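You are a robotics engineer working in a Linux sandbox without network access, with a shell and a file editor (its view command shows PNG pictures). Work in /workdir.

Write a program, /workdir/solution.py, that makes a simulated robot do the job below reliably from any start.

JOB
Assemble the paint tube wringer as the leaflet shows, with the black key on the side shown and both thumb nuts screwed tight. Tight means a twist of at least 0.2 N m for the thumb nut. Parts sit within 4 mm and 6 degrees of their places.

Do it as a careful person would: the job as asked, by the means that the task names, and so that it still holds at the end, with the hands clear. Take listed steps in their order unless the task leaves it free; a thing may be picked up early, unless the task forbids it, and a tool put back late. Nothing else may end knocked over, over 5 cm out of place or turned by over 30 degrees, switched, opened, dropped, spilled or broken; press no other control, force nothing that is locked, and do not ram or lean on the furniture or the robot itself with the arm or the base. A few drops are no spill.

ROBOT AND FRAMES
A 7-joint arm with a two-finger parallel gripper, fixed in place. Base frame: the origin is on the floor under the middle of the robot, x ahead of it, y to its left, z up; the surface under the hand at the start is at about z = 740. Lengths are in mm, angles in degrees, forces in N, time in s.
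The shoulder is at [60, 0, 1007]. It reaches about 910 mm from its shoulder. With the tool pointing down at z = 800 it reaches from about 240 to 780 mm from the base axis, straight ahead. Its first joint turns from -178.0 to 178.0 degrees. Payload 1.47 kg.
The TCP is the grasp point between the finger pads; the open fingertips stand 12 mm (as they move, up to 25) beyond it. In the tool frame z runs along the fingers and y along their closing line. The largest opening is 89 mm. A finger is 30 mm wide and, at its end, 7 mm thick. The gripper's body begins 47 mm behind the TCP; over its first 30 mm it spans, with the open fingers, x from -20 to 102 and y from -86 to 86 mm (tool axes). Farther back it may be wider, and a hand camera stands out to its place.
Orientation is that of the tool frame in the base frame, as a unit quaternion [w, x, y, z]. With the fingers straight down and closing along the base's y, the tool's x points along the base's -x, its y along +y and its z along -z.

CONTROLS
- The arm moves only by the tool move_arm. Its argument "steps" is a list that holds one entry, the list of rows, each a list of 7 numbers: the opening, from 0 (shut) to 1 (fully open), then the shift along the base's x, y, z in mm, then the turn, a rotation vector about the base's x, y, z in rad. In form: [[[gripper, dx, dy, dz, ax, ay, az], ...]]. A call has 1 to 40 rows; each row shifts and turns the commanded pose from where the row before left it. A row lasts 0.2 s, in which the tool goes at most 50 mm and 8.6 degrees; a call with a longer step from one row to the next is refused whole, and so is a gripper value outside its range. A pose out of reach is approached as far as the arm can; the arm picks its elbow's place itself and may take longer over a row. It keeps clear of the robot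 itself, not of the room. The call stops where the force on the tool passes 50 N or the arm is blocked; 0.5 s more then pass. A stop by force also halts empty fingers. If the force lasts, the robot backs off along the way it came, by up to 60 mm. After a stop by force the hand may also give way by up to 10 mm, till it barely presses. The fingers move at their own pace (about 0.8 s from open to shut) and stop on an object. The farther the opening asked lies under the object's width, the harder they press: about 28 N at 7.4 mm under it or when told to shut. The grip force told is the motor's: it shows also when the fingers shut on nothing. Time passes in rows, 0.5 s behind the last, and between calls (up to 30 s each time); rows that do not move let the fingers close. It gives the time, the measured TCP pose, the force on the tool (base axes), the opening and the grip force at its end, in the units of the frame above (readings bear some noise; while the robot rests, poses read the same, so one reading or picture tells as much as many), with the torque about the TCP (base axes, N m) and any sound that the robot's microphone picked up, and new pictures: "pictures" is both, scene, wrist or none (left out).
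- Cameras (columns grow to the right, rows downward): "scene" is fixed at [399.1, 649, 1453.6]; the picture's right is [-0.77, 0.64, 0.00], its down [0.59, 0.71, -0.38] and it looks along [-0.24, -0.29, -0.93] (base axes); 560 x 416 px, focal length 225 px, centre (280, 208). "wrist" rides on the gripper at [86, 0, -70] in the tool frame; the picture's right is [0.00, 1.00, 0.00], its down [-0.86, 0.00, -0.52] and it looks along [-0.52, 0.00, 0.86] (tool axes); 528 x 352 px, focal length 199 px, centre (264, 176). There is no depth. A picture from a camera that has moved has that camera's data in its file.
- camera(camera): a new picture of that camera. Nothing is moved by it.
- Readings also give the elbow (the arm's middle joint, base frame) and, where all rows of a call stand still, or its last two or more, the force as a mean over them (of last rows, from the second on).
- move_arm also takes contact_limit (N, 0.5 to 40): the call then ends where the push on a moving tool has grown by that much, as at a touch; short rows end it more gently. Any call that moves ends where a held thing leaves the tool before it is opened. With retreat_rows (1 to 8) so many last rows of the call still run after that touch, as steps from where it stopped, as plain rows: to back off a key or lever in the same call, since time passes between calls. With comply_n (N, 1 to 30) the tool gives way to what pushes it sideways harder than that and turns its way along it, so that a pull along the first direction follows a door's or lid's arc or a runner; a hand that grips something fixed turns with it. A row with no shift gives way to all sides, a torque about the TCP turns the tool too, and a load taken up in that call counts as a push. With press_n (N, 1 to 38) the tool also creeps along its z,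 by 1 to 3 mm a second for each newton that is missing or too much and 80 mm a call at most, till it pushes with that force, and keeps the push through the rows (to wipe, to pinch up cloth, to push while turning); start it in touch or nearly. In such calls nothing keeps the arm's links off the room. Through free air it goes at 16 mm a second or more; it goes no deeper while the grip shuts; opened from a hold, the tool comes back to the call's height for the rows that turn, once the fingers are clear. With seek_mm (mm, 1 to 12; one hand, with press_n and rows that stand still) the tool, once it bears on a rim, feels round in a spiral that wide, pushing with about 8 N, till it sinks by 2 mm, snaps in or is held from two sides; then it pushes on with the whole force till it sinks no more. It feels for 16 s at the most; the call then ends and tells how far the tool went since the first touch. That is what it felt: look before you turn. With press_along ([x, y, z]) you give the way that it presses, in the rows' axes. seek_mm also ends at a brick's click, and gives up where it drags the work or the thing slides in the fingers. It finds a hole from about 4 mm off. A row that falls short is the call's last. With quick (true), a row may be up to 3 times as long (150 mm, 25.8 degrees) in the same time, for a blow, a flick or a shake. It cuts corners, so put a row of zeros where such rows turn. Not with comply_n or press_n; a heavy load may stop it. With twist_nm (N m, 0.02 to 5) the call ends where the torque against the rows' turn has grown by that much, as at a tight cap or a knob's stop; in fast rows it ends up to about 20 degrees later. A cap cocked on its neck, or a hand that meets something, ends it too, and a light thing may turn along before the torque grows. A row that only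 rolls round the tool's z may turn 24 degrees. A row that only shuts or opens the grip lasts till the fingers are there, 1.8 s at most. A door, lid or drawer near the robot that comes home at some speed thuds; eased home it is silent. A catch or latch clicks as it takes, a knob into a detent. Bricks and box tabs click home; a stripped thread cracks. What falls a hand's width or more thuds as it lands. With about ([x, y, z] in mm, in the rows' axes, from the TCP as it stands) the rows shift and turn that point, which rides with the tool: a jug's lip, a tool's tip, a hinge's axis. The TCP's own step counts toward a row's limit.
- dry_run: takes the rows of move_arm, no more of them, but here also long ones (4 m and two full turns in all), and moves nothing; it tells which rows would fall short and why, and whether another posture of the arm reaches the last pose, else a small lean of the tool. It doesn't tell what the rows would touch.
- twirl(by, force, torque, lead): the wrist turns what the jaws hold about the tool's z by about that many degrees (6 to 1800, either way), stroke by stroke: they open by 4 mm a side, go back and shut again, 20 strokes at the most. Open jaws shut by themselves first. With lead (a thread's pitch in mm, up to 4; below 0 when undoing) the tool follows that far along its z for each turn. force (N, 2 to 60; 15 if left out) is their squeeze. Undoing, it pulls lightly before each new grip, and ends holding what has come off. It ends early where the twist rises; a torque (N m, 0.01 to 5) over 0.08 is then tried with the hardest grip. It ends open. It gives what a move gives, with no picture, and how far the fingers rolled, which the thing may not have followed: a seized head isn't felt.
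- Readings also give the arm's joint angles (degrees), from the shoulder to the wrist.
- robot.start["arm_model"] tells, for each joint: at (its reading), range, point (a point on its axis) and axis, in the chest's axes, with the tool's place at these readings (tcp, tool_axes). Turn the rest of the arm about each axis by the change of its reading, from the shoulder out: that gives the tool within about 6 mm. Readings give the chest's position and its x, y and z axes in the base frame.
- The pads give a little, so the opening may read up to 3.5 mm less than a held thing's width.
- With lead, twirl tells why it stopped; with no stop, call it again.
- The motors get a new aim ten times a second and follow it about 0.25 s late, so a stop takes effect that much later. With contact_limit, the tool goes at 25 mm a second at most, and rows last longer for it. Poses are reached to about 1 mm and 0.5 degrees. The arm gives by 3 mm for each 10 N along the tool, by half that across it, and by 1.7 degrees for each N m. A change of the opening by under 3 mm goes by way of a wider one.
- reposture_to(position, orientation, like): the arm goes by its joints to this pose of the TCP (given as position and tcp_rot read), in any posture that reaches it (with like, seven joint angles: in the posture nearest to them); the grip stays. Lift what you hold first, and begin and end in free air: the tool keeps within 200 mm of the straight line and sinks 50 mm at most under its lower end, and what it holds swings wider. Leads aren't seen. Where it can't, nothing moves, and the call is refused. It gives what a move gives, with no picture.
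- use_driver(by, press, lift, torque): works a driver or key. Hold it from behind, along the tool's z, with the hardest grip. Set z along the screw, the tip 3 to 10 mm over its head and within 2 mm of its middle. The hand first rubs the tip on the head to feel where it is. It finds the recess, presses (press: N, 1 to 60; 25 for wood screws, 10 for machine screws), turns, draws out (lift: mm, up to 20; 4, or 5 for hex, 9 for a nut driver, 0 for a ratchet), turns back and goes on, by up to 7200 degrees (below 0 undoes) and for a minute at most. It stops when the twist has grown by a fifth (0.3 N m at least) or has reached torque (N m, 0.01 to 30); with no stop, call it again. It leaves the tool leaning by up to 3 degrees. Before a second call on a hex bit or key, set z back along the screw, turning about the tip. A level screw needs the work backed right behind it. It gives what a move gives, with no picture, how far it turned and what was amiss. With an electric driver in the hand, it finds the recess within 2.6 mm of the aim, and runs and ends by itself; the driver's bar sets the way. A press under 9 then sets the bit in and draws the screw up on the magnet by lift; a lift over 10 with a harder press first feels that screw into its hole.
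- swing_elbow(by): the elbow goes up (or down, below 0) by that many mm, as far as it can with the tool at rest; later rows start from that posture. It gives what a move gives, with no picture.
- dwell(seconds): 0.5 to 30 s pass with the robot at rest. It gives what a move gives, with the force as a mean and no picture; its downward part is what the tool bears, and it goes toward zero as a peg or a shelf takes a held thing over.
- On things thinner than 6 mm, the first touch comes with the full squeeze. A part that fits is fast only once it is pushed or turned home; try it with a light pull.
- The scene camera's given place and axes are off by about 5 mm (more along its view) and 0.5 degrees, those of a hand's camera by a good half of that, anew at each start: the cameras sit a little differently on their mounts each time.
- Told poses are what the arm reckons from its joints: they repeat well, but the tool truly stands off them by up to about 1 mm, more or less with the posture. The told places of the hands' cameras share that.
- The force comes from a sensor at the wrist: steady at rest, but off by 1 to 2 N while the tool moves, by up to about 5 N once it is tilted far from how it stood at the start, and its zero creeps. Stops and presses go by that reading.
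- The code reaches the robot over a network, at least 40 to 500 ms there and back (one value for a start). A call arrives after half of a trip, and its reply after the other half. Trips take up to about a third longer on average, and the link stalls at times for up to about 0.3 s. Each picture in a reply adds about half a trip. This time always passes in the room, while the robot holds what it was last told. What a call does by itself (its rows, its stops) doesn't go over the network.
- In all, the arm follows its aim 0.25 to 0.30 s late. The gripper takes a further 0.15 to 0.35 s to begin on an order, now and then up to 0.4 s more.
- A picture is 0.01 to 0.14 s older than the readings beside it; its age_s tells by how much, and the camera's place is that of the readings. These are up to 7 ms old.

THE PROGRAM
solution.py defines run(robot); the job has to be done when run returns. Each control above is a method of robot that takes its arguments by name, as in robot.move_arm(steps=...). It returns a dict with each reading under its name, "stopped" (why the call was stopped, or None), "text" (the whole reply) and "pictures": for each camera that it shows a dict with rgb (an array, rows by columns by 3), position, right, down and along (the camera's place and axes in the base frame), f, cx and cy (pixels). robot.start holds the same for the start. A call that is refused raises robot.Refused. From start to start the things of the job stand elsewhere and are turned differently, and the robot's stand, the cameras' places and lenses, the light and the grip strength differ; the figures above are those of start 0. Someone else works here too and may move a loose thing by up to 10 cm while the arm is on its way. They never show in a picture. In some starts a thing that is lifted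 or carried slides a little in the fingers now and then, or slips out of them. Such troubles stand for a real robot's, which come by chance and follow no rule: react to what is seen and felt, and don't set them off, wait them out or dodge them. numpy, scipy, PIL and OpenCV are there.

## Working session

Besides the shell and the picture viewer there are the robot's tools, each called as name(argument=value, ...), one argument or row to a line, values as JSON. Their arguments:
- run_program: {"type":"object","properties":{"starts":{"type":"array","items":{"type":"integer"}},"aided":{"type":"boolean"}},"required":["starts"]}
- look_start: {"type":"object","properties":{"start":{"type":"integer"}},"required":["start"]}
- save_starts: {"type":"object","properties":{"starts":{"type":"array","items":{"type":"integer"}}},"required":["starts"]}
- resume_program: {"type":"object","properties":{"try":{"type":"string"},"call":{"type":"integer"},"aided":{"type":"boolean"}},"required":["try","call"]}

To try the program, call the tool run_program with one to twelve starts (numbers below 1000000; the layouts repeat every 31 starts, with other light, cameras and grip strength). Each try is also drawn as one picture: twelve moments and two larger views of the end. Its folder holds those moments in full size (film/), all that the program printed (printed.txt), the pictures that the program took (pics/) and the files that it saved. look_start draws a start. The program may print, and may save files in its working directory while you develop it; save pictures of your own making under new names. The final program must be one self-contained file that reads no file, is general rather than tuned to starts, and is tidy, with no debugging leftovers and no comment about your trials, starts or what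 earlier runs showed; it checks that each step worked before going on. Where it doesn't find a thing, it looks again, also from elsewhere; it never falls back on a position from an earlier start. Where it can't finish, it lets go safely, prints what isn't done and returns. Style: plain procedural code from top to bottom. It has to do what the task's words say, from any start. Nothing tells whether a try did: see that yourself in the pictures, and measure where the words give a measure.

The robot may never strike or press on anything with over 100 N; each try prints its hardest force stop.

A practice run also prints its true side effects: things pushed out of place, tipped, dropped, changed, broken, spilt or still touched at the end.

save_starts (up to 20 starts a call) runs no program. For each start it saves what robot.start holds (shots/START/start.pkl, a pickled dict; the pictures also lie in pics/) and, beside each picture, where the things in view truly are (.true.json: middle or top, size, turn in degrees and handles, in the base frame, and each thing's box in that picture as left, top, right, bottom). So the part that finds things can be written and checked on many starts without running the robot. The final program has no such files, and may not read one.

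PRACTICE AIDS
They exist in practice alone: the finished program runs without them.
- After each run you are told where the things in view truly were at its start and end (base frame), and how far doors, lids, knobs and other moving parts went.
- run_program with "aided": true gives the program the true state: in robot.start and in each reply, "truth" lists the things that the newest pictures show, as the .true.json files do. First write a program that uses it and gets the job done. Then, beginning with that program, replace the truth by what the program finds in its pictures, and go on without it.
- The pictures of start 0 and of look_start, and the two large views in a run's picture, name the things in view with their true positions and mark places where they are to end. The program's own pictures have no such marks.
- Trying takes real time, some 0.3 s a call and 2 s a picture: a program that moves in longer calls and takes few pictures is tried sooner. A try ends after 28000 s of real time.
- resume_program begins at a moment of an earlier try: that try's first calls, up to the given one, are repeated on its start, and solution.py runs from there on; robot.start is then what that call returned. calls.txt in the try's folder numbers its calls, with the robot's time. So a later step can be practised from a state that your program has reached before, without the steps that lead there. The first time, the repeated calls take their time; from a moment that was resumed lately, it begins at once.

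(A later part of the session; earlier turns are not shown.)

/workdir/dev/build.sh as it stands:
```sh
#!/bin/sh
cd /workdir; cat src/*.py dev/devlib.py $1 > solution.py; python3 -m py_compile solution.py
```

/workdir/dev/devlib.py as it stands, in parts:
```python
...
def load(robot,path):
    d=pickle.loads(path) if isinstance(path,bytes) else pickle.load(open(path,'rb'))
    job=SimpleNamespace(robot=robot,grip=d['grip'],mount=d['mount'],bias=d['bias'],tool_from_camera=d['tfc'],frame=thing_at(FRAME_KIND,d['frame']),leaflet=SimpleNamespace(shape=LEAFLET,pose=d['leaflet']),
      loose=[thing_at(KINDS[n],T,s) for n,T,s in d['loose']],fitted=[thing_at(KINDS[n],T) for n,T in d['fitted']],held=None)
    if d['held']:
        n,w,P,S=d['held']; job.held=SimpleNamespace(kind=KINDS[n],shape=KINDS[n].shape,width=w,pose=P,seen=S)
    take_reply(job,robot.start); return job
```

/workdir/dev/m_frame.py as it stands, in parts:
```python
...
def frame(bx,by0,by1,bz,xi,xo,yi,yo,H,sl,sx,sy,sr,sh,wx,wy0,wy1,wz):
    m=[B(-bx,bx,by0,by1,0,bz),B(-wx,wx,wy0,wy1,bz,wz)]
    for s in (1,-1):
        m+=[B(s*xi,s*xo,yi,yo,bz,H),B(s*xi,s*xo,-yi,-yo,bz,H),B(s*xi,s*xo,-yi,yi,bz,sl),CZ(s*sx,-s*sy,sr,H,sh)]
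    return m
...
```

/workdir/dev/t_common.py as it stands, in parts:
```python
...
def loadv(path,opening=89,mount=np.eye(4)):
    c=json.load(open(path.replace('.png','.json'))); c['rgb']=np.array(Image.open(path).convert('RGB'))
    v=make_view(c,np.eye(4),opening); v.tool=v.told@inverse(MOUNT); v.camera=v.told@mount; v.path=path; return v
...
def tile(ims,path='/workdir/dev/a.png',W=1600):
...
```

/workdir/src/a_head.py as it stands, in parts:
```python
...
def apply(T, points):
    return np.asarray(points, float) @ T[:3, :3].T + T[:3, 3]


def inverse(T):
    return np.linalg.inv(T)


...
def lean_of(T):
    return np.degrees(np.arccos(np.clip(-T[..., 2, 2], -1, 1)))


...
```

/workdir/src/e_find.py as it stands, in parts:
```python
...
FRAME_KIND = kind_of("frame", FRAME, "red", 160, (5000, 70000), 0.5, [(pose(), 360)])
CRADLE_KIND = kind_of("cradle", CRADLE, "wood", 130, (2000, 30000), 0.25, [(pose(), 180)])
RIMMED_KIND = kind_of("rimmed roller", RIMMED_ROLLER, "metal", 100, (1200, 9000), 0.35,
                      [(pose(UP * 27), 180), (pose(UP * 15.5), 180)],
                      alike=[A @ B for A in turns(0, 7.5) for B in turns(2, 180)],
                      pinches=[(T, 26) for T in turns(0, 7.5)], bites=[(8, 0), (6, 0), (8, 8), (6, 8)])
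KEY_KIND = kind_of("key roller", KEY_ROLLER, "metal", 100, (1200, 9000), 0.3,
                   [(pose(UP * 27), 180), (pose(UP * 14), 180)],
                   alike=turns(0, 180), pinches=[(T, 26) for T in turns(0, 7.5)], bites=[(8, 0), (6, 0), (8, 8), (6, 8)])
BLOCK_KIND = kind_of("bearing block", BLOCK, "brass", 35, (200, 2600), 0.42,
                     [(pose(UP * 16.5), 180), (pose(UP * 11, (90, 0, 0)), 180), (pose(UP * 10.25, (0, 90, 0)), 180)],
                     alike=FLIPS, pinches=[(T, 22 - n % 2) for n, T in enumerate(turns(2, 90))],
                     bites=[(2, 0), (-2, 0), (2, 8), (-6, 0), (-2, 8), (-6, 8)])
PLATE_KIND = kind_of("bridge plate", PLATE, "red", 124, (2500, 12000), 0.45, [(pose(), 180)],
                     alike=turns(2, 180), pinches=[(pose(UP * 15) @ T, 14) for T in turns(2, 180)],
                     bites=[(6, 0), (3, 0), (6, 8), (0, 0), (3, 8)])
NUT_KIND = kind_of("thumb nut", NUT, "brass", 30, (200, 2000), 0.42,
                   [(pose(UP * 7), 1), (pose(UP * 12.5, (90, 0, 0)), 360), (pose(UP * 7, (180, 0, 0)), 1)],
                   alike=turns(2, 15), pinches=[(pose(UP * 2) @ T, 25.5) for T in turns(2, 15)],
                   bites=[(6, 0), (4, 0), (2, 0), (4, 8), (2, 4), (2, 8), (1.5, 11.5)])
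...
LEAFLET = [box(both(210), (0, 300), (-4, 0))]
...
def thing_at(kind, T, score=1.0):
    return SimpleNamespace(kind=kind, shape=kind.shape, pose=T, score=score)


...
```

```bash
cd /workdir; grep -v "^ *$" runs/019_start2/printed.txt | cut -c1-170
```

```text
   == thumb nut 722.4 [70.5, 15.6, -10.0, 97.8, 2.6, 66.5, 106.3]
   stock thu 0.74 (83 70 7 t180);
   grasp False 21.85 52.5 37.5 6
   pre None 0.82 [ 0.89 -0.26 -0.03 -0.   -0.   -0.  ]
   multi 0.89 [-0.3   0.12 -0.61 -0.    0.   -0.  ] [442.25 431.78 746.38] -0.0 TRUE [-0.2 -0.8  0.6] {'yaw': -76.0, 'tilt': 180}
   shut 25.1 27.5 0.73 [-0.06 -0.05 -0.28 -0.27 -0.08 -0.32] TRUE [ 0.6 -1.  -0.2] {'tilt': 180}
   in hand 25.1 0.75 [-0.07 -0.    0.05  0.    0.02  0.  ] TRUE [ 0.8 -0.6  0.3] {'tilt': 180}
   in hand 25.1 0.95 [0.19 0.02 0.14 0.   2.08 0.  ] TRUE [-0.9 -0.4  0.7] {'tilt': 90}
   set down stopped in row 5: the force on the tool changed by as much a [-0.54  0.2   4.81 -0.11 -0.16  0.02]
   == thumb nut 778.9 [55.5, 35.1, -1.1, 101.1, -49.3, 52.1, -60.7]
   stock thu 0.76 (180 100 13 t90);
   grasp True 18.13 61.12 30.0 0
   pre None 0.87 [ 0.94 -0.72  0.01 -0.   -0.   -0.17]
   multi 0.83 [-0.35  0.36 -0.47 -0.01 -0.02  0.38] [532.7  384.31 752.21] 60.07 TRUE [-0.7 -0.3  0.8] {'yaw': -120.0, 'tilt': 90}
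   shut 25.8 27.8 0.85 [-0.53 -0.11  0.16 -0.31 -0.02  0.11] TRUE [ 1.3 -0.6  0.4] {'tilt': 90}
   in hand 25.8 0.88 [-0.04  0.    0.01 -0.    0.11  0.  ] TRUE [ 0.7 -0.2 -0.1] {'tilt': 90}
   in hand 25.8 0.96 [ 0.21  0.06 -0.17 -0.02  0.18  0.01] TRUE [-0.2 -0.7  1. ] {'tilt': 0}
   frame 0.7 [-1.07 -0.02 -0.16  0.01 -0.02  0.01]
   lowered [0 0] None [0.43 0.52 0.48] [1.4, -0.6, 3.1]
   sits 0.91 [-0.03  0.1   0.39  0.11 -0.17  0.  ] TRUE [ 0.4 -0.6 -0.5] {'yaw': -150.0, 'tilt': 0}
   frame 0.71 [ 0.19 -0.46 -0.32 -0.01 -0.    0.08]
   stroke None 139.3 25.1 [0.4, 1.8, -2.6] [-49.82  16.19 138.12]
   stroke None 149.3 25.8 [1.0, 1.5, 0.7] [-49.46  16.07 139.62]
   stroke None 149.9 25.8 [0.7, 1.7, -2.6] [-49.61  15.93 138.42]
   stroke None 150.2 25.8 [0.2, 1.2, 0.0] [-49.82  16.29 139.22]
   stroke None 149.8 25.8 [0.5, 1.8, -2.4] [-49.82  16.14 138.32]
   stroke None 150.0 25.8 [0.1, 2.8, 2.0] [-50.46  16.5  139.42]
   stroke None 149.8 25.5 [0.0, 3.1, 2.1] [-50.11  16.43 139.62]
   stroke stopped in row 6: the torque grew by the amount asked; the c -78.5 25.1 [1.2, 0.3, 0.6] [-49.02  17.21 139.32]
   twirl 0.3 the twist at the wrist rose to the torque asked for 29.0 -63.5
   sits 0.91 [ 0.19  0.2   0.96  0.2  -0.34  0.01] TRUE [ 0.4 -0.6  0. ] {'yaw': -172.0, 'tilt': 0}
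saved end 967.7
END fitted 7 t 967.7 real 744 cpu 17
```

```bash
cd /workdir; sed -i "s/'\\\\n'\*3+' '\*1500/' '*2600/" dev/devlib.py; grep -n "END" dev/devlib.py; sh dev/build.sh; cat > dev/sum.sh <<'EOF'
#!/bin/sh
for d in $(ls -d /workdir/runs/$1_start* | sort -t t -k 4 -n); do echo "## $(basename $d)"; grep -h "${2:-LOST\|SLID\|Stopped\|down \|Error\|END}" $d/printed.txt | cut -c1-${3:-130} | sed 's/stopped in row [0-9]*: the held thing left the tool; the com[a-z]*/left/; s/stopped in row [0-9]*: the force on the tool changed by as much *a*/touch/'; done
EOF
```

```text
39:    print(' '*2600+'\nEND fitted',len(job.fitted),'t',job.reply['time_s'],'real',round(_time.time()-_T0),'cpu',round(_time.process_time()))
```

run_program(
  starts=[1,3,5,7,8,9,10,11,12,13,14,15],
  aided=true,
)

```text
start 1: the program ran to its end; ended at 158 s after 51 calls; force stops 0; side effects: none; picture: runs/020_start1/film.png
truly, at the start (base frame, mm): rimmed roller middle [242.0, 745.0, 767.0], turned -42.0 degrees; key roller middle [303.0, 793.0, 767.0], turned -42.0 degrees; bearing block middle [267.0, 454.0, 756.0], turned -145.0 degrees; bearing block middle [381.0, 645.0, 756.0], turned 178.0 degrees; bridge plate middle [547.0, 478.0, 752.0], turned -173.0 degrees; thumb nut middle [316.0, 416.0, 747.0], turned 25.0 degrees; thumb nut middle [374.0, 480.0, 747.0], turned -117.0 degrees
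truly, at the end (base frame, mm): rimmed roller middle [334.0, 582.0, 775.0], turned -45.0 degrees; key roller middle [303.0, 793.0, 767.0], turned -42.0 degrees; bearing block middle [267.0, 454.0, 756.0], turned -145.0 degrees; bearing block middle [381.0, 645.0, 756.0], turned 178.0 degrees; bridge plate middle [547.0, 478.0, 752.0], turned -173.0 degrees; thumb nut middle [316.0, 416.0, 747.0], turned 25.0 degrees; thumb nut middle [374.0, 480.0, 747.0], turned -117.0 degrees; roller cradle middle [268.0, 773.0, 754.0], turned -42.0 degrees; leaflet middle [532.0, 783.0, 873.0], turned -42.0 degrees; cloud canvas middle [-43.0, 829.0, 751.0], turned -45.0 degrees
                                                                                                                                                                                                                                                                                                                                                                                                                                                                                                                                                                                                                                                                                                                                                                                                                                                                                                                                                                                                                                                                                                                                                                                                                                                                                                                                                                                                                                                                                                                                                                                                                                                                                                                                                                                          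                                                                                                                                                                                                                                                                                                                                                                                                                                                                                                                                                                                                                                                                                                                                                                    
END fitted 1 t 157.9 real 300 cpu 44

start 3: the program ran to its end; ended at 744 s after 329 calls; force stops 0; side effects: none; picture: runs/020_start3/film.png
truly, at the start (base frame, mm): rimmed roller middle [81.0, 478.0, 767.0], turned -57.0 degrees; key roller middle [152.0, 508.0, 767.0], turned -57.0 degrees; bearing block middle [560.0, 281.0, 756.0], turned -101.0 degrees; bearing block middle [341.0, 594.0, 756.0], turned 76.0 degrees; bridge plate middle [415.0, 213.0, 752.0], turned 168.0 degrees; thumb nut middle [467.0, 483.0, 747.0], turned 163.0 degrees; thumb nut middle [197.0, 339.0, 747.0], turned 138.0 degrees
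truly, at the end (base frame, mm): rimmed roller middle [333.0, 441.0, 775.0], turned -45.0 degrees; key roller middle [344.0, 432.0, 801.0], turned -45.0 degrees; bearing block middle [299.0, 476.0, 822.0], turned -45.0 degrees; bridge plate middle [334.0, 441.0, 852.0], turned 135.0 degrees; thumb nut middle [311.0, 488.0, 853.0], turned 156.0 degrees; thumb nut middle [358.0, 393.0, 853.0], turned 97.0 degrees; roller cradle middle [113.0, 499.0, 754.0], turned -57.0 degrees; leaflet middle [510.0, 671.0, 873.0], turned -48.0 degrees; lake canvas middle [15.0, 745.0, 751.0], turned 45.0 degrees; mountain canvas middle [73.0, 803.0, 751.0], turned -135.0 degrees; cloud canvas middle [-43.0, 687.0, 751.0], turned -45.0 degrees
                                                                                                                                                                                                                                                                                                                                                                                                                                                                                                                                                                                                                                                                                                                                                                                                                                                                                                                                                                                                                                                                                                                                                                                                                                                                                                                                                                                                                                                                                                                                                                                                                                                                                                                             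                                                                                                                                                                                                                                                                                                                                                                                                                                                                                                                                                                                                                                                                                                                                                                                                                                 
END fitted 7 t 744.2 real 808 cpu 73

start 5: the program crashed; ended at 354 s after 174 calls; force stops 0; side effects: wr nut0 is still touched; picture: runs/020_start5/film.png
truly, at the start (base frame, mm): rimmed roller middle [133.0, 612.0, 767.0], turned -24.0 degrees; key roller middle [176.0, 676.0, 767.0], turned -24.0 degrees; bearing block middle [356.0, 514.0, 756.0], turned -138.0 degrees; bearing block middle [388.0, 340.0, 756.0], turned 149.0 degrees; bridge plate middle [448.0, 263.0, 752.0], turned -84.0 degrees; thumb nut middle [330.0, 347.0, 747.0], turned -139.0 degrees; thumb nut middle [405.0, 479.0, 747.0], turned -169.0 degrees
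truly, at the end (base frame, mm): key roller middle [308.0, 467.0, 801.0], turned -45.0 degrees; bridge plate middle [299.0, 476.0, 852.0], turned -45.0 degrees; thumb nut middle [330.0, 347.0, 747.0], turned -139.0 degrees; thumb nut middle [405.0, 479.0, 747.0], turned -169.0 degrees; leaflet middle [535.0, 623.0, 873.0], turned -31.0 degrees; roller cradle middle [148.0, 647.0, 754.0], turned -24.0 degrees
19  0.29  0.43  0.02 -0.03  0.16] TRUE [ 1.8  0.5 -0.2] {'tilt': 0}
   in hand 20.7 0.86 [-0.78  0.11  0.81  0.08  0.21 -0.07] TRUE [1.2 0.9 0.3] {'tilt': 0}
   in hand 20.7 0.76 [-1.47 -0.09  1.61  0.01  1.53 -0.02] TRUE [ 1.4 -0.4 -0.3] {'tilt': 0}
   frame 0.68 [ 0.21 -0.55  0.15  0.    0.03  0.01]
   lowered [0 0] None [-0.35  0.04  0.49] [-1.1, -2.1, 3.9]
   sits 0.91 [ 0.67  0.3   1.12 -0.13 -0.32  0.18] TRUE [1.5 0.6 0.5] {'yaw': 135.0, 'tilt': 0}
saved s4 283.6
   == bridge plate 283.6 [48.5, 18.8, 22.3, 102.4, -7.9, 60.2, -44.7]
   stock thu 0.93 (113 -70 7 t0); bri 0.89 (256 -46 -0 t0);
   grasp True 0.03 0.02 0.0 0
   pre None 0.64 [ 0.3   0.79  0.07 -0.01 -0.01  0.08]
   multi 0.83 [-0.07 -0.44  0.44 -0.08 -0.18  0.  ] [447.25 263.18 740.44] 96.36 TRUE [ 0.8 -0.2 -0.4] {'yaw': -84.0, 'tilt': 0}
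   shut 13.9 27.9 0.75 [-1.19  0.41 -0.25 -0.12  0.16 -0.11] TRUE [ 0.8 -0.4  0.4] {'tilt': 0}
   in hand 13.9 0.76 [-0.12 -0.02  0.21  0.06 -0.09 -0.02] TRUE [ 1.1 -1.1  0.2] {'tilt': 0}
   in hand 13.9 0.53 [ 0.41  0.02  0.24  0.14 -0.64 -0.13] TRUE [ 0.6 -0.6  0.6] {'tilt': 0}
   frame 0.9 [-0.02 -0.2   0.09 -0.01 -0.   -0.07]
   lowered [0 0] None [-0.2   0.61  0.54] [-0.3, 0.4, 2.3]
   sits 0.79 [ 0.79 -0.34  0.5   0.58 -0.03 -0.35] TRUE [ 1.1 -0.1  0. ] {'yaw': -45.0, 'tilt': 0}
saved s5 330.2
   == thumb nut 330.2 [29.7, 17.4, 37.2, 107.1, -12.0, 59.2, -41.4]
   stock thu 0.82 (73 78 7 t0); thu 0.73 (113 -69 7 t0);
   grasp True 0.02 0.0 0.0 0
   pre None 0.82 [-0.25  0.34  0.01  0.    0.   -0.  ]
   multi 0.92 [ 0.13 -0.15  0.29 -0.    0.01 -0.  ] [328.85 347.57 747.31] -0.0 TRUE [ 1.1 -0.6 -0.3] {'yaw': -139.0, 'tilt': 0}
Traceback (most recent call last):
  File "solution.py", line 1166, in run
    screw_on(job, stud)
    ~~~~~~~~^^^^^^^^^^^
  File "solution.py", line 1125, in screw_on
    assemble(job, NUT_KIND, pose((*stud, NUT_SET_ON)), 18, 9)
    ~~~~~~~~^^^^^^^^^^^^^^^^^^^^^^^^^^^^^^^^^^^^^^^^^^^^^^^^^
  File "solution.py", line 1075, in assemble
    if not pick(job, thing, views, grasp):
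           ~~~~^^^^^^^^^^^^^^^^^^^^^^^^^^
  File "solution.py", line 997, in pick
    job.loose.remove(thing)
    ~~~~~~~~~~~~~~~~^^^^^^^
ValueError: The truth value of an array with more than one element is ambiguous. Use a.any() or a.all()

start 7: the program ran to its end; ended at 895 s after 361 calls; force stops 0; side effects: none; picture: runs/020_start7/film.png
truly, at the start (base frame, mm): rimmed roller middle [198.0, 656.0, 767.0], turned -5.0 degrees; key roller middle [218.0, 730.0, 767.0], turned -5.0 degrees; bearing block middle [402.0, 363.0, 756.0], turned -133.0 degrees; bearing block middle [431.0, 588.0, 756.0], turned 57.0 degrees; bridge plate middle [496.0, 382.0, 752.0], turned -50.0 degrees; thumb nut middle [183.0, 521.0, 747.0], turned -67.0 degrees; thumb nut middle [410.0, 273.0, 747.0], turned 175.0 degrees
truly, at the end (base frame, mm): rimmed roller middle [334.0, 512.0, 775.0], turned -45.0 degrees; key roller middle [343.0, 502.0, 801.0], turned -45.0 degrees; bearing block middle [299.0, 546.0, 822.0], turned -45.0 degrees; bridge plate middle [334.0, 512.0, 852.0], turned -45.0 degrees; thumb nut middle [358.0, 464.0, 853.0], turned -110.0 degrees; thumb nut middle [311.0, 559.0, 853.0], turned -176.0 degrees; roller cradle middle [202.0, 693.0, 754.0], turned -5.0 degrees; leaflet middle [569.0, 667.0, 873.0], turned -40.0 degrees; lake canvas middle [15.0, 816.0, 751.0], turned 45.0 degrees; mountain canvas middle [73.0, 874.0, 751.0], turned -135.0 degrees; cloud canvas middle [-43.0, 758.0, 751.0], turned -45.0 degrees
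                                                                                                                                                                                                                                                                                                                                                                                                                                                                                                                                                                                                                                                                                                                                                                                                                                                                                                                                                                                                                                                                                                                                                                                                                                                                                                                                                                                                                                                                                                                                                                                                                                                                                                                                                                                                                                                                                                                                                                                                                                                                                                                                                                                                                                                                                                                                                                                                                                                                                                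                                                              
END fitted 7 t 894.5 real 867 cpu 81

start 8: the program ran to its end; ended at 854 s after 362 calls; force stops 0; side effects: none; picture: runs/020_start8/film.png
truly, at the start (base frame, mm): rimmed roller middle [204.0, 578.0, 767.0], turned -27.0 degrees; key roller middle [250.0, 640.0, 767.0], turned -27.0 degrees; bearing block middle [563.0, 306.0, 756.0], turned -23.0 degrees; bearing block middle [392.0, 283.0, 756.0], turned 91.0 degrees; bridge plate middle [563.0, 450.0, 752.0], turned -130.0 degrees; thumb nut middle [497.0, 634.0, 747.0], turned 34.0 degrees; thumb nut middle [287.0, 348.0, 747.0], turned -96.0 degrees; roller cradle middle [221.0, 612.0, 754.0], turned -27.0 degrees
truly, at the end (base frame, mm): rimmed roller middle [405.0, 512.0, 775.0], turned -45.0 degrees; key roller middle [415.0, 502.0, 801.0], turned -45.0 degrees; bearing block middle [440.0, 477.0, 822.0], turned 135.0 degrees; bridge plate middle [404.0, 512.0, 852.0], turned -45.0 degrees; thumb nut middle [428.0, 464.0, 853.0], turned -2.0 degrees; thumb nut middle [382.0, 559.0, 853.0], turned -160.0 degrees; roller cradle middle [221.0, 612.0, 754.0], turned -27.0 degrees; leaflet middle [579.0, 759.0, 873.0], turned -44.0 degrees; lake canvas middle [86.0, 816.0, 751.0], turned 45.0 degrees; mountain canvas middle [144.0, 874.0, 751.0], turned -135.0 degrees; cloud canvas middle [28.0, 758.0, 751.0], turned -45.0 degrees
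                                                                                                                                                                                                                                                                                                                                                                                                                                                                                                                                                                                                                                                                                                                                                                                                                                                                                                                                                                                                                                                                                                                                                                                                                                                                                                                                                                                                                                                                                                                                                                                                                                                                                                                                                                                                                                                                                                                                                                                                                                                                                                                                                                                                                                                                                                                                                                                                                                                                                                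                                                              
END fitted 7 t 853.4 real 866 cpu 69

start 9: the program ran to its end; ended at 361 s after 161 calls; force stops 0; side effects: none; picture: runs/020_start9/film.png
truly, at the start (base frame, mm): rimmed roller middle [220.0, 565.0, 767.0], turned -16.0 degrees; key roller middle [253.0, 635.0, 767.0], turned -16.0 degrees; bearing block middle [337.0, 405.0, 756.0], turned 109.0 degrees; bearing block middle [547.0, 639.0, 756.0], turned 5.0 degrees; bridge plate middle [516.0, 241.0, 752.0], turned -44.0 degrees; thumb nut middle [502.0, 605.0, 747.0], turned -121.0 degrees; thumb nut middle [471.0, 362.0, 747.0], turned -51.0 degrees; roller cradle middle [230.0, 602.0, 754.0], turned -16.0 degrees
truly, at the end (base frame, mm): rimmed roller middle [440.0, 547.0, 775.0], turned -45.0 degrees; key roller middle [449.0, 538.0, 801.0], turned -45.0 degrees; bridge plate middle [441.0, 548.0, 852.0], turned -45.0 degrees; thumb nut middle [502.0, 605.0, 747.0], turned -121.0 degrees; thumb nut middle [471.0, 362.0, 747.0], turned -51.0 degrees; roller cradle middle [230.0, 602.0, 754.0], turned -15.0 degrees; leaflet middle [610.0, 801.0, 873.0], turned -54.0 degrees
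                                                                                                                                                                                                                                                                                                                                                                                                                                                                                                                                                                                                                                                                                                                                                                                                                                                                                                                                                                                                                                                                                                                                                                                                                                                                                                                                                                                                                                                                                                                                                                                                                                                                                                                                                                                                                                                                                                                                                                                                                                                                                                                                                                                                                                                                                                                                                                                                                                                                                                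                                                             
END fitted 5 t 360.5 real 553 cpu 123

start 10: the program ran to its end; ended at 701 s after 301 calls; force stops 0; side effects: none; picture: runs/020_start10/film.png
truly, at the start (base frame, mm): rimmed roller middle [134.0, 609.0, 767.0], turned -76.0 degrees; key roller middle [211.0, 615.0, 767.0], turned -76.0 degrees; bearing block middle [480.0, 439.0, 756.0], turned -155.0 degrees; bearing block middle [252.0, 486.0, 756.0], turned -139.0 degrees; bridge plate middle [611.0, 421.0, 752.0], turned 63.0 degrees; thumb nut middle [521.0, 578.0, 747.0], turned -6.0 degrees; thumb nut middle [470.0, 322.0, 747.0], turned -43.0 degrees; roller cradle middle [171.0, 618.0, 754.0], turned -76.0 degrees
truly, at the end (base frame, mm): rimmed roller middle [370.0, 546.0, 775.0], turned -45.0 degrees; key roller middle [380.0, 536.0, 801.0], turned -45.0 degrees; bridge plate middle [369.0, 547.0, 852.0], turned 135.0 degrees; thumb nut middle [346.0, 594.0, 853.0], turned -12.0 degrees; thumb nut middle [393.0, 499.0, 853.0], turned -52.0 degrees; roller cradle middle [171.0, 618.0, 754.0], turned -78.0 degrees; leaflet middle [548.0, 785.0, 873.0], turned -42.0 degrees; lake canvas middle [51.0, 851.0, 751.0], turned 45.0 degrees; mountain canvas middle [109.0, 909.0, 751.0], turned -135.0 degrees; cloud canvas middle [-7.0, 793.0, 751.0], turned -45.0 degrees
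                                                                                                                                                                                                                                                                                                                                                                                                                                                                                                                                                                                                                                                                                                                                                                                                                                                                                                                                                                                                                                                                                                                                                                                                                                                                                                                                                                                                                                                                                                                                                                                                                                                                                                                                                                                                                                                                                                                                                                                                                                                                                                                                                                                                                                                                                                                                                                                                                                                                                                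                                                              
END fitted 7 t 700.5 real 795 cpu 72

start 11: the program ran to its end; ended at 417 s after 184 calls; force stops 0; side effects: none; picture: runs/020_start11/film.png
truly, at the start (base frame, mm): rimmed roller middle [164.0, 631.0, 767.0], turned -67.0 degrees; key roller middle [239.0, 648.0, 767.0], turned -67.0 degrees; bearing block middle [493.0, 260.0, 756.0], turned 79.0 degrees; bearing block middle [308.0, 428.0, 756.0], turned 108.0 degrees; bridge plate middle [600.0, 479.0, 752.0], turned -136.0 degrees; thumb nut middle [535.0, 599.0, 747.0], turned -71.0 degrees; thumb nut middle [492.0, 416.0, 747.0], turned 77.0 degrees
truly, at the end (base frame, mm): rimmed roller middle [440.0, 547.0, 775.0], turned -45.0 degrees; key roller middle [450.0, 537.0, 801.0], turned -45.0 degrees; bearing block middle [406.0, 582.0, 822.0], turned 135.0 degrees; bearing block middle [476.0, 512.0, 822.0], turned 135.0 degrees; bridge plate middle [534.0, 491.0, 756.0], turned -131.0 degrees; thumb nut middle [535.0, 599.0, 747.0], turned -71.0 degrees; thumb nut middle [492.0, 416.0, 747.0], turned 77.0 degrees; leaflet middle [631.0, 773.0, 873.0], turned -39.0 degrees; roller cradle middle [199.0, 645.0, 754.0], turned -67.0 degrees
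                                                                                                                                                                                                                                                                                                                                                                                                                                                                                                                                                                                                                                                                                                                                                                                                                                                                                                                                                                                                                                                                                                                                                                                                                                                                                                                                                                                                                                                                                                                                                                                                                                                                                                                                                                                                                                                                                                                                                                                                                                                                                                                                                                                                                                                                                                                                                                                                                                                                                                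                                                              
END fitted 4 t 416.6 real 538 cpu 75

start 12: the program ran to its end; ended at 443 s after 162 calls; force stops 0; side effects: none; picture: runs/020_start12/film.png
truly, at the start (base frame, mm): rimmed roller middle [194.0, 514.0, 767.0], turned -32.0 degrees; key roller middle [246.0, 572.0, 767.0], turned -32.0 degrees; bearing block middle [308.0, 311.0, 756.0], turned -132.0 degrees; bearing block middle [565.0, 379.0, 756.0], turned 169.0 degrees; bridge plate middle [656.0, 320.0, 752.0], turned 141.0 degrees; thumb nut middle [361.0, 337.0, 747.0], turned 131.0 degrees; thumb nut middle [526.0, 464.0, 747.0], turned -86.0 degrees; roller cradle middle [214.0, 546.0, 754.0], turned -32.0 degrees; cloud canvas middle [63.0, 652.0, 751.0], turned -45.0 degrees; lake canvas middle [121.0, 710.0, 751.0], turned 45.0 degrees; field canvas middle [5.0, 710.0, 751.0], turned -135.0 degrees
truly, at the end (base frame, mm): rimmed roller middle [440.0, 406.0, 775.0], turned -45.0 degrees; key roller middle [449.0, 396.0, 801.0], turned -45.0 degrees; bearing block middle [477.0, 370.0, 822.0], turned 135.0 degrees; bearing block middle [565.0, 379.0, 756.0], turned 169.0 degrees; bridge plate middle [656.0, 320.0, 752.0], turned 141.0 degrees; thumb nut middle [361.0, 337.0, 747.0], turned 131.0 degrees; thumb nut middle [526.0, 464.0, 747.0], turned -86.0 degrees; leaflet middle [721.0, 552.0, 873.0], turned -42.0 degrees; roller cradle middle [215.0, 547.0, 754.0], turned -32.0 degrees
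                                                                                                                                                                                                                                                                                                                                                                                                                                                                                                                                                                                                                                                                                                                                                                                                                                                                                                                                                                                                                                                                                                                                                                                                                                                                                                                                                                                                                                                                                                                                                                                                                                                                                                                                                                                                                                                                                                                                                                                                                                                                                                                                                                                                                                                                                                                                                                                                                                                                                                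                                                             
END fitted 3 t 443.3 real 577 cpu 109

start 13: the program ran to its end; ended at 357 s after 132 calls; force stops 0; side effects: none; picture: runs/020_start13/film.png
truly, at the start (base frame, mm): rimmed roller middle [630.0, 239.0, 767.0], turned -100.0 degrees; key roller middle [703.0, 213.0, 767.0], turned -100.0 degrees; bearing block middle [563.0, -123.0, 756.0], turned 51.0 degrees; bearing block middle [695.0, 90.0, 756.0], turned 162.0 degrees; bridge plate middle [458.0, -242.0, 752.0], turned 152.0 degrees; thumb nut middle [495.0, -155.0, 747.0], turned -34.0 degrees; thumb nut middle [688.0, -36.0, 747.0], turned 98.0 degrees
truly, at the end (base frame, mm): rimmed roller middle [598.0, 24.0, 775.0], turned -90.0 degrees; key roller middle [598.0, 15.0, 801.0], turned -90.0 degrees; bearing block middle [563.0, -123.0, 756.0], turned 51.0 degrees; bearing block middle [695.0, 90.0, 756.0], turned 162.0 degrees; bridge plate middle [458.0, -242.0, 752.0], turned 152.0 degrees; thumb nut middle [495.0, -155.0, 747.0], turned -34.0 degrees; thumb nut middle [688.0, -36.0, 747.0], turned 98.0 degrees; blank canvas middle [668.0, -575.0, 793.0], turned -90.0 degrees; canvas block middle [668.0, -575.0, 762.0], turned -90.0 degrees
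                                                                                                                                                                                                                                                                                                                                                                                                                                                                                                                                                                                                                                                                                                                                                                                                                                                                                                                                                                                                                                                                                                                                                                                                                                                                                                                                                                                                                                                                                                                                                                                                                                                                                                                                                                                                                                                                                                                                                                                                                                                                                                                                                                                                                                                                                                                                                                                                                                                                                                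                                                              
END fitted 1 t 356.5 real 480 cpu 78

start 14: the program ran to its end; ended at 669 s after 297 calls; force stops 0; side effects: none; picture: runs/020_start14/film.png
truly, at the start (base frame, mm): rimmed roller middle [233.0, 709.0, 767.0], turned -61.0 degrees; key roller middle [306.0, 734.0, 767.0], turned -61.0 degrees; bearing block middle [347.0, 323.0, 756.0], turned 4.0 degrees; bearing block middle [540.0, 279.0, 756.0], turned 127.0 degrees; bridge plate middle [586.0, 463.0, 752.0], turned 89.0 degrees; thumb nut middle [306.0, 600.0, 747.0], turned -106.0 degrees; thumb nut middle [521.0, 219.0, 747.0], turned 115.0 degrees
truly, at the end (base frame, mm): rimmed roller middle [406.0, 511.0, 775.0], turned -45.0 degrees; key roller middle [414.0, 502.0, 801.0], turned -45.0 degrees; bridge plate middle [404.0, 512.0, 852.0], turned 135.0 degrees; thumb nut middle [382.0, 559.0, 853.0], turned -142.0 degrees; thumb nut middle [428.0, 464.0, 853.0], turned 119.0 degrees; roller cradle middle [267.0, 728.0, 754.0], turned -62.0 degrees; leaflet middle [591.0, 765.0, 873.0], turned -46.0 degrees; lake canvas middle [86.0, 816.0, 751.0], turned 45.0 degrees; mountain canvas middle [144.0, 874.0, 751.0], turned -135.0 degrees; cloud canvas middle [28.0, 758.0, 751.0], turned -45.0 degrees
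                                                                                                                                                                                                                                                                                                                                                                                                                                                                                                                                                                                                                                                                                                                                                                                                                                                                                                                                                                                                                                                                                                                                                                                                                                                                                                                                                                                                                                                                                                                                                                                                                                                                                                                                                                                                                                                                                                                                                                                                                                                                                                                                                                                                                                                                                                                                                                                                                                                                                                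                                                              
END fitted 7 t 669.3 real 738 cpu 61

start 15: the program ran to its end; ended at 830 s after 388 calls; force stops 0; side effects: none; picture: runs/020_start15/film.png
truly, at the start (base frame, mm): rimmed roller middle [234.0, 651.0, 767.0], turned -59.0 degrees; key roller middle [306.0, 679.0, 767.0], turned -59.0 degrees; bearing block middle [316.0, 298.0, 756.0], turned 30.0 degrees; bearing block middle [481.0, 567.0, 756.0], turned 42.0 degrees; bridge plate middle [507.0, 463.0, 752.0], turned -115.0 degrees; thumb nut middle [491.0, 268.0, 747.0], turned 68.0 degrees; thumb nut middle [281.0, 378.0, 747.0], turned 31.0 degrees; roller cradle middle [266.0, 671.0, 754.0], turned -59.0 degrees; cloud canvas middle [-7.0, 723.0, 751.0], turned -45.0 degrees; lake canvas middle [51.0, 781.0, 751.0], turned 45.0 degrees; field canvas middle [-65.0, 781.0, 751.0], turned -135.0 degrees; mountain canvas middle [109.0, 839.0, 751.0], turned -135.0 degrees; barn canvas middle [-7.0, 839.0, 751.0], turned -45.0 degrees
truly, at the end (base frame, mm): rimmed roller middle [369.0, 476.0, 775.0], turned -45.0 degrees; key roller middle [379.0, 467.0, 801.0], turned -45.0 degrees; bridge plate middle [369.0, 477.0, 852.0], turned -45.0 degrees; thumb nut middle [393.0, 429.0, 853.0], turned 57.0 degrees; thumb nut middle [346.0, 523.0, 853.0], turned 9.0 degrees; roller cradle middle [266.0, 671.0, 754.0], turned -59.0 degrees; leaflet middle [479.0, 762.0, 873.0], turned -43.0 degrees; lake canvas middle [51.0, 781.0, 751.0], turned 45.0 degrees; mountain canvas middle [109.0, 839.0, 751.0], turned -135.0 degrees; cloud canvas middle [-7.0, 723.0, 751.0], turned -45.0 degrees
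                                                                                                                                                                                                                                                                                                                                                                                                                                                                                                                                                                                                                                                                                                                                                                                                                                                                                                                                                                                                                                                                                                                                                                                                                                                                                                                                                                                                                                                                                                                                                                                                                                                                                                                                                                                                                                                                                                                                                                                                                                                                                                                                                                                                                                                                                                                                                                                                                                                                                                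                                                              
END fitted 7 t 829.4 real 839 cpu 65
```

```bash
cd /workdir; sh dev/sum.sh 020
```

```text
## 020_start1
Stopped: the key roller lies where the hand cannot take it. Not done: key roller, first bearing block, second bearing block, bridg
END fitted 1 t 157.9 real 300 cpu 44
## 020_start10
   SLID TRUE [ 1.1 -0.6  0.3] {'tilt': 0}
   LOST 0.0 left [-91.39 -23.2  181.27] 179.8
END fitted 7 t 700.5 real 795 cpu 72
## 020_start11
   SLID TRUE [ 2.8 -1.  -1.6] {'tilt': 0}
   LOST 0.0 left [ 54.06  24.7  180.53] 400.0
Stopped: the bridge plate lies where the hand cannot take it. Not done: bridge plate, first thumb nut, second thumb nut.
END fitted 4 t 416.6 real 538 cpu 75
## 020_start12
Stopped: the bearing block could not be put in. Not done: second bearing block, bridge plate, first thumb nut, second thumb nut.
END fitted 3 t 443.3 real 577 cpu 109
## 020_start13
   SLID TRUE [-9.4 -1.4 -1.6] {'tilt': 0}
Stopped: no key roller was found. Not done: key roller, first bearing block, second bearing block, bridge plate, first thumb nut, 
END fitted 1 t 356.5 real 480 cpu 78
## 020_start14
END fitted 7 t 669.3 real 738 cpu 61
## 020_start15
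   SLID TRUE [ 2.4 -0.7 -3. ] {'tilt': 0}
   LOST 0.0 left [-19.54  66.69 179.8 ] 358.3
   LOST 0.0 left [-16.59  82.79 180.65] 392.9
END fitted 7 t 829.4 real 839 cpu 65
## 020_start3
   SLID TRUE [13.8  0.4  0.3] {'tilt': 1}
END fitted 7 t 744.2 real 808 cpu 73
## 020_start5
   SLID TRUE [-14.1   0.2   2.9] {'tilt': 0}
   SLID TRUE [-13.5   0.1   1.4] {'tilt': 1}
ValueError: The truth value of an array with more than one element is ambiguous. Use a.any() or a.all()
## 020_start7
   SLID TRUE [0.2 0.  0.6] {'tilt': 0}
   LOST 0.0 None [ 15.63 122.95  86.71] 231.3
   set down touch [0.25 0.69 0.46 0.01 0.21 0.02]
   set down touch [ 0.56  0.27  0.37 -0.22 -0.17  0.11]
   LOST 0.0 None [  40.91 -159.77   86.84] 431.5
END fitted 7 t 894.5 real 867 cpu 81
## 020_start8
   LOST 0.0 left [118.94  57.04 180.2 ] 331.0
   LOST 0.0 None [-21.61 145.51  29.88] 418.9
   LOST 0.0 left [ -9.83 -80.36 178.14] 651.1
END fitted 7 t 853.4 real 866 cpu 69
## 020_start9
Stopped: the thumb nut lies where the hand cannot take it. Not done: first thumb nut, second thumb nut.
END fitted 5 t 360.5 real 553 cpu 123
```

```bash
cd /workdir
f() { grep -v "^ *$" runs/020_start$1/printed.txt | sed -n "/saved $2/,\$p" | sed 's/stopped in row [0-9]*: the force on the tool changed by as much *a*/touch/' | cut -c1-140 | head -$3; }; f 13 s1 16; f 12 s3 22; f 9 s5 4; f 11 s4 14; f 1 s1 4
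```

```text
saved s1 159.7
   == key roller 159.7 [60.1, 34.8, -70.1, 103.4, 35.6, 67.6, -73.6]
   stock bea 0.79 (-66 97 16 t0); key 0.70 (-202 107 27 t0); cra 0.48 (-209 69 1 t0);
   grasp True 0.08 0.02 0.0 0
   pre None 0.71 [-0.45 -0.53  0.02  0.    0.    0.03]
   multi 0.83 [ 0.18  0.53  0.35 -0.03  0.01  0.03] [705.88 224.82 767.44] -100.31 TRUE [ -2.9 -11.8  -0.4] {'yaw': -100.0, 'tilt': 0}
   shut 25.7 27.9 0.69 [-0.47  0.14 -0.04  0.11 -0.35  0.2 ] TRUE [-12.5  -1.1   0.4] {'tilt': 0}
   in hand 25.7 0.71 [-3.08  0.04  2.13 -0.   -0.46  0.08] TRUE [-12.5  -1.4   0.5] {'tilt': 0}
   SLID TRUE [-9.4 -1.4 -1.6] {'tilt': 0}
   in hand 25.7 0.75 [-0.77 -0.09  1.21  0.01 -1.55 -0.11] TRUE [-9.3 -0.2 -2.3] {'tilt': 1}
   frame 0.85 [-0.04 -0.17 -0.15  0.03 -0.01  0.01]
   lowered [0 0] None [-0.89  0.49  0.53] [-0.5, 0.2, 3.8]
   sits 0.72 [ 0.59  2.92 -0.6   0.22 -0.52 -0.19] TRUE [-0.3 -8.7  1. ] {'yaw': -90.0, 'tilt': 2}
   == key roller 217.3 [64.6, 50.4, -84.1, 101.3, 51.6, 78.4, 17.1]
   stock bea 0.76 (-66 97 16 t0); cra 0.40 (-210 68 0 t0);
   stock
saved s3 254.5
   == bearing block 254.5 [76.8, 24.0, -41.0, 100.1, 17.4, 62.6, 38.6]
   stock bri 0.89 (213 92 -0 t0); thu 0.83 (18 102 7 t0); bea 0.72 (107 69 16 t0);
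   grasp True 8.13 7.5 7.5 0
   pre None 0.0 [-1.52  7.04 -0.03  0.    0.01  0.33]
   == bearing block 273.9 [53.3, 49.6, -22.1, 68.3, 12.2, 70.3, -47.6]
   stock bri 0.87 (213 92 -0 t0); thu 0.83 (18 102 7 t0); bea 0.73 (107 69 17 t0);
   grasp True 7.39 7.51 7.5 0
   pre None 0.0 [-1.36  7.86 -0.06 -0.    0.01  0.3 ]
   == bearing block 297.7 [53.1, 49.5, -21.9, 68.4, 12.5, 70.1, -46.7]
   stock bri 0.87 (213 92 -0 t0); thu 0.81 (19 102 7 t0); bea 0.75 (107 69 16 t0);
   grasp True 8.12 7.5 7.5 0
   pre None 0.0 [-1.61  7.71 -0.06 -0.    0.   -0.81]
   == bearing block 322.1 [52.8, 49.8, -21.4, 67.8, 11.8, 70.5, -47.3]
   stock bri 0.90 (213 92 -0 t0); thu 0.84 (18 102 7 t0); bea 0.74 (107 69 16 t0);
   grasp True 7.57 7.5 7.5 0
   pre None 0.0 [-1.62  7.63 -0.06 -0.    0.   -0.12]
   == bearing block 346.4 [52.3, 49.3, -20.3, 68.3, 10.9, 70.2, -46.2]
   stock bri 0.88 (213 92 -0 t0); thu 0.84 (19 102 7 t0); bea 0.74 (107 70 16 t0);
   grasp True 7.39 7.5 7.5 0
   pre None 0.0 [-1.99  6.88 -0.06  0.    0.01  0.33]
   == bearing block 370.0 [50.6, 49.1, -17.8, 67.8, 9.0, 70.5, -44.8]
saved s5 348.5
   == thumb nut 348.5 [76.7, 43.6, -35.0, 68.8, 24.3, 74.7, 37.9]
   stock thu 0.88 (2 85 7 t0);
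Stopped: the thumb nut lies where the hand cannot take it. Not done: first thumb nut, second thumb nut.
saved s4 361.9
   == bridge plate 361.9 [48.6, 39.9, 16.6, 69.5, -11.1, 71.9, -44.4]
   stock thu 0.91 (29 104 7 t0); bri 0.89 (161 66 -0 t0); thu 0.79 (129 -56 7 t0);
   grasp True 2.46 7.45 7.5 0
   pre None 0.76 [-1.15 -0.45 -0.2  -0.01 -0.    0.21]
   multi 0.79 [ 0.25 -0.09  0.09 -0.01 -0.01  0.02] [599.2  477.95 739.58] 43.94 TRUE [0.8 1.  0.4] {'yaw': -136.0, 'tilt': 0}
   shut 14.1 27.8 0.71 [-0.47 -0.38 -0.23 -0.13 -0.17  0.22] TRUE [ 2.3 -0.1 -0.1] {'tilt': 0}
   in hand 14.1 0.71 [-0.03  0.06 -0.03 -0.    0.02 -0.05] TRUE [ 1.7  0.5 -0.2] {'tilt': 0}
   LOST 0.0 stopped in row 15: the held thing left the tool; the command [ 54.06  24.7  180.53] 400.0
   == bridge plate 403.0 [40.6, 44.5, 14.9, 55.0, -5.7, 78.2, -52.1]
   stock thu 0.89 (29 104 7 t0); thu 0.83 (129 -56 7 t0); bri 0.51 (104 28 0 t0);
Stopped: the bridge plate lies where the hand cannot take it. Not done: bridge plate, first thumb nut, second thumb nut.
saved end 416.6
END fitted 4 t 416.6 real 538 cpu 75
saved s1 144.6
   == key roller 144.6 [82.8, 39.7, -27.1, 72.5, 17.6, 71.7, 41.1]
   stock cra 0.50 (-182 88 0 t0); key 0.45 (-189 140 14 t0);
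Stopped: the key roller lies where the hand cannot take it. Not done: key roller, first bearing block, second bearing block, bridge plate, f
```

```bash
cd /workdir; cat >> dev/t_common.py <<'EOF'
KINDS={k.name:k for k in (CRADLE_KIND,RIMMED_KIND,KEY_KIND,BLOCK_KIND,PLATE_KIND,NUT_KIND)}
def runlog(d):
    d='/workdir/runs/'+d
    L=pickle.load(open(d+'/log.pkl','rb')); P=sorted(glob.glob(d+'/pics/*_wrist.png'),key=lambda p:int(p.split('/')[-1].split('_')[0]))[-len(L):]
    for e,p in zip(L,P): e['path']=p
    return L
def logview(e):
    v=loadv(e['path'],e['opening']); v.camera=e['camera']; v.tool=e['tool']; return v
def logjob(d,name='end'):
    S=pickle.load(open(f'/workdir/runs/{d}/{name}.pkl','rb'))
    return SimpleNamespace(frame=thing_at(FRAME_KIND,S['frame']),leaflet=SimpleNamespace(shape=LEAFLET,pose=S['leaflet']),loose=[thing_at(KINDS[n],T,s) for n,T,s in S['loose']],fitted=[thing_at(KINDS[n],T) for n,T in S['fitted']],mount=S['mount'],held=None)
def in_frame(job,T): return apply(inverse(job.frame.pose),T[:3,3])
EOF
python3 - <<'EOF'
exec(open('/workdir/dev/t_common.py').read())
ims=[]
for d,idx in (('020_start12',[-1]),('020_start9',[-1]),('020_start11',[-1,-2]),('020_start1',[-1,-2])):
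    L=runlog(d)
    for i in idx: ims.append(logview(L[i]).rgb.astype(np.uint8)); print(d,L[i]['tag'],L[i]['joints'])
tile(ims)
EOF
```

```text
020_start12 pick [49.1, 48.6, -15.2, 68.2, 6.8, 70.0, -44.3]
020_start9 inspect [58.2, 38.5, -8.2, 70.6, 5.4, 71.1, -118.7]
020_start11 inspect [61.6, 39.8, -15.8, 69.5, 10.5, 71.9, 110.5]
020_start11 inspect [34.1, 41.0, 23.9, 69.4, -16.1, 72.6, -107.8]
020_start1 inspect [70.0, 38.8, 4.1, 69.9, -2.5, 71.4, -114.6]
020_start1 inspect [96.6, 43.8, -35.4, 68.8, 24.4, 74.8, 103.9]
```

View /workdir/dev/a.png

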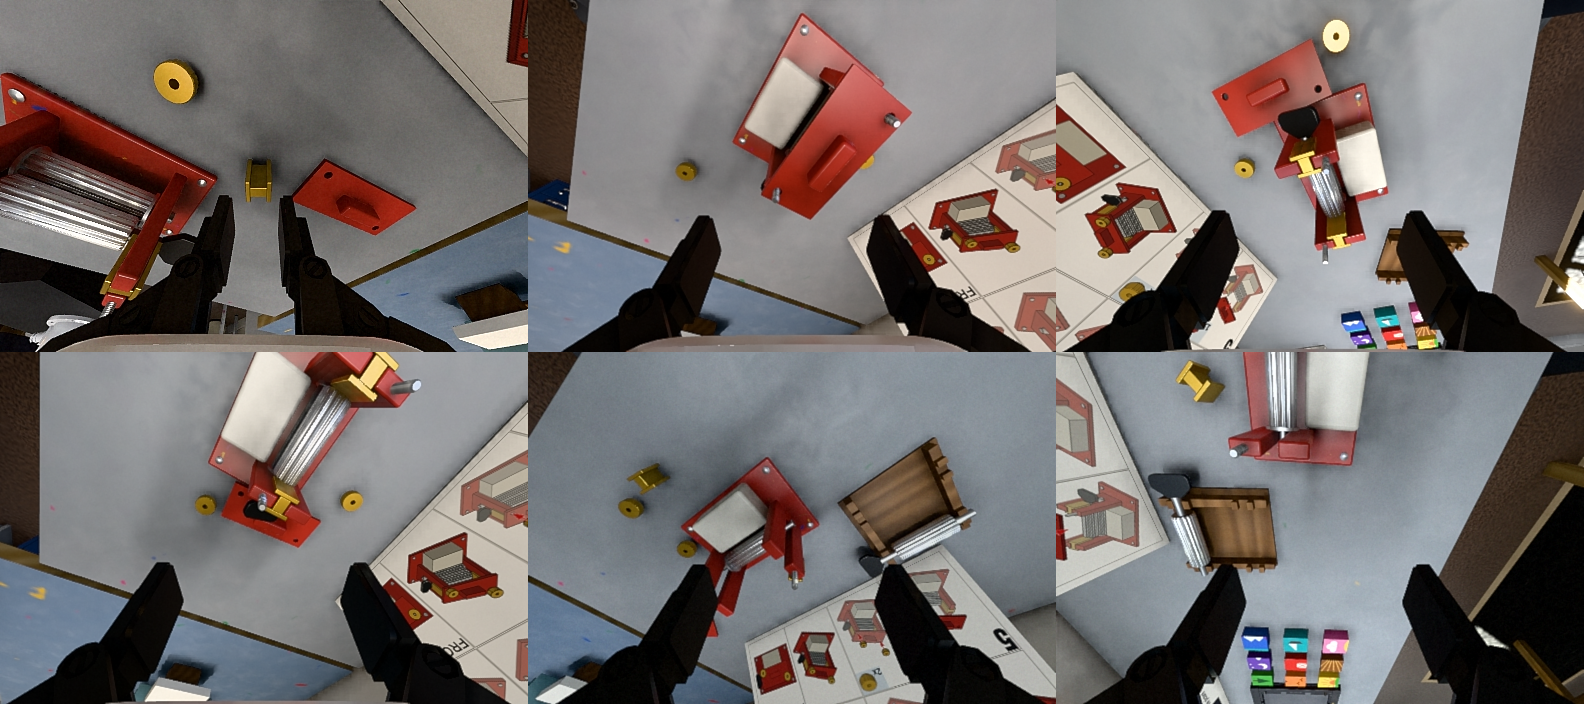

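```bash
cd /workdir; cat > dev/t17.py <<'EOF'
exec(open('/workdir/dev/t_common.py').read())
import os
def holds(pre):
  for d in sorted(glob.glob(f'/workdir/runs/{pre}_start*')):
    if not os.path.exists(d+'/log.pkl'): continue
    n=d.split('/')[-1]; L=runlog(n); cur=None
    for i,e in enumerate(L):
        if e['held'] is None:
            if cur: yield n,cur
            cur=None; continue
        if cur is None: cur=[L[i-1]]; P=e['held'][1]; name=e['held'][0]
        cur.append(e)
def true_in_hand(e,name,P):
    c=[t for t in e['truth'] if t['name']==name]
    if not c: return None,None
    t=min(c,key=lambda t:np.linalg.norm(np.array(t['centre'])-(e['tool']@P)[:3,3]))
    return apply(inverse(e['tool']),t['centre']),t
if __name__=='__main__':
  for n,cur in holds(sys.argv[1]):
    name,P,_=cur[1]['held']; p0,t0=true_in_hand(cur[0],name,P); out=[];big=False
    for e in cur[1:]:
        p,t=true_in_hand(e,name,P)
        if p is None or p0 is None: continue
        out.append(f"{np.round(p-p0,1)} t{t['tilt']}"); big|=np.linalg.norm(p-p0)>1.7 or abs(t['tilt']-t0['tilt'])>1
    if big: print(n[4:],name[:7],'lean %.0f'%lean_of(cur[0]['tool']),'t%d'%t0['tilt'],' | '.join(out[:4]))
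EOF
python3 dev/t17.py 020
```

```text
start1 rimmed  lean 15 t0 [ 0.1 -0.3  0.3] t0 | [ 0.3 -0.1  0.3] t15
start10 rimmed  lean 0 t0 [ 0.  -0.2 -0.2] t0 | [-1.1 -0.7  1.9] t0
start11 bearing lean 0 t0 [-0.  -0.4  0.6] t0 | [ 0.1 -0.1  0.3] t2 | [-0.3  0.4  0.3] t2 | [ 0.   0.5 -0.2] t2
start12 bearing lean 0 t0 [ 0.1 -0.   0.6] t0 | [1.3 0.1 1.2] t0
start14 rimmed  lean 8 t0 [ 0.4 -0.2  0.5] t0 | [ 0.1  1.1 -0.1] t8
start14 key rol lean 24 t1 [-0.8 -0.5 -0.2] t1 | [ 0.5 -1.9  0.2] t1
start15 bearing lean 0 t0 [-0.6 -0.3  0.3] t0 | [-0.8  0.4 -0.3] t1 | [0.2 0.6 0.7] t1 | [-0.   0.6  0.5] t1
start3 rimmed  lean 0 t0 [0.7 0.6 0.3] t0 | [1.  0.2 2.7] t0
start3 key rol lean 0 t0 [ 0.3 -0.4  0.1] t1 | [-0.1 -0.2  0.4] t0 | [-0.4 -0.2  2.8] t1
start3 bearing lean 0 t0 [ 0.3  0.2 -0.1] t0 | [-1.2 -0.4  1.4] t0
start7 rimmed  lean 0 t0 [ 0.1 -0.6  3.2] t0 | [0.6 0.4 3.5] t0
start7 bearing lean 60 t90 [-0.1 -0.1 -0.6] t90 | [-0.2 -0.1 -0.2] t1
start8 thumb n lean 60 t90 [-0.1  0.1 -0.1] t90 | [-1.1 -0.9 -0.1] t0
```

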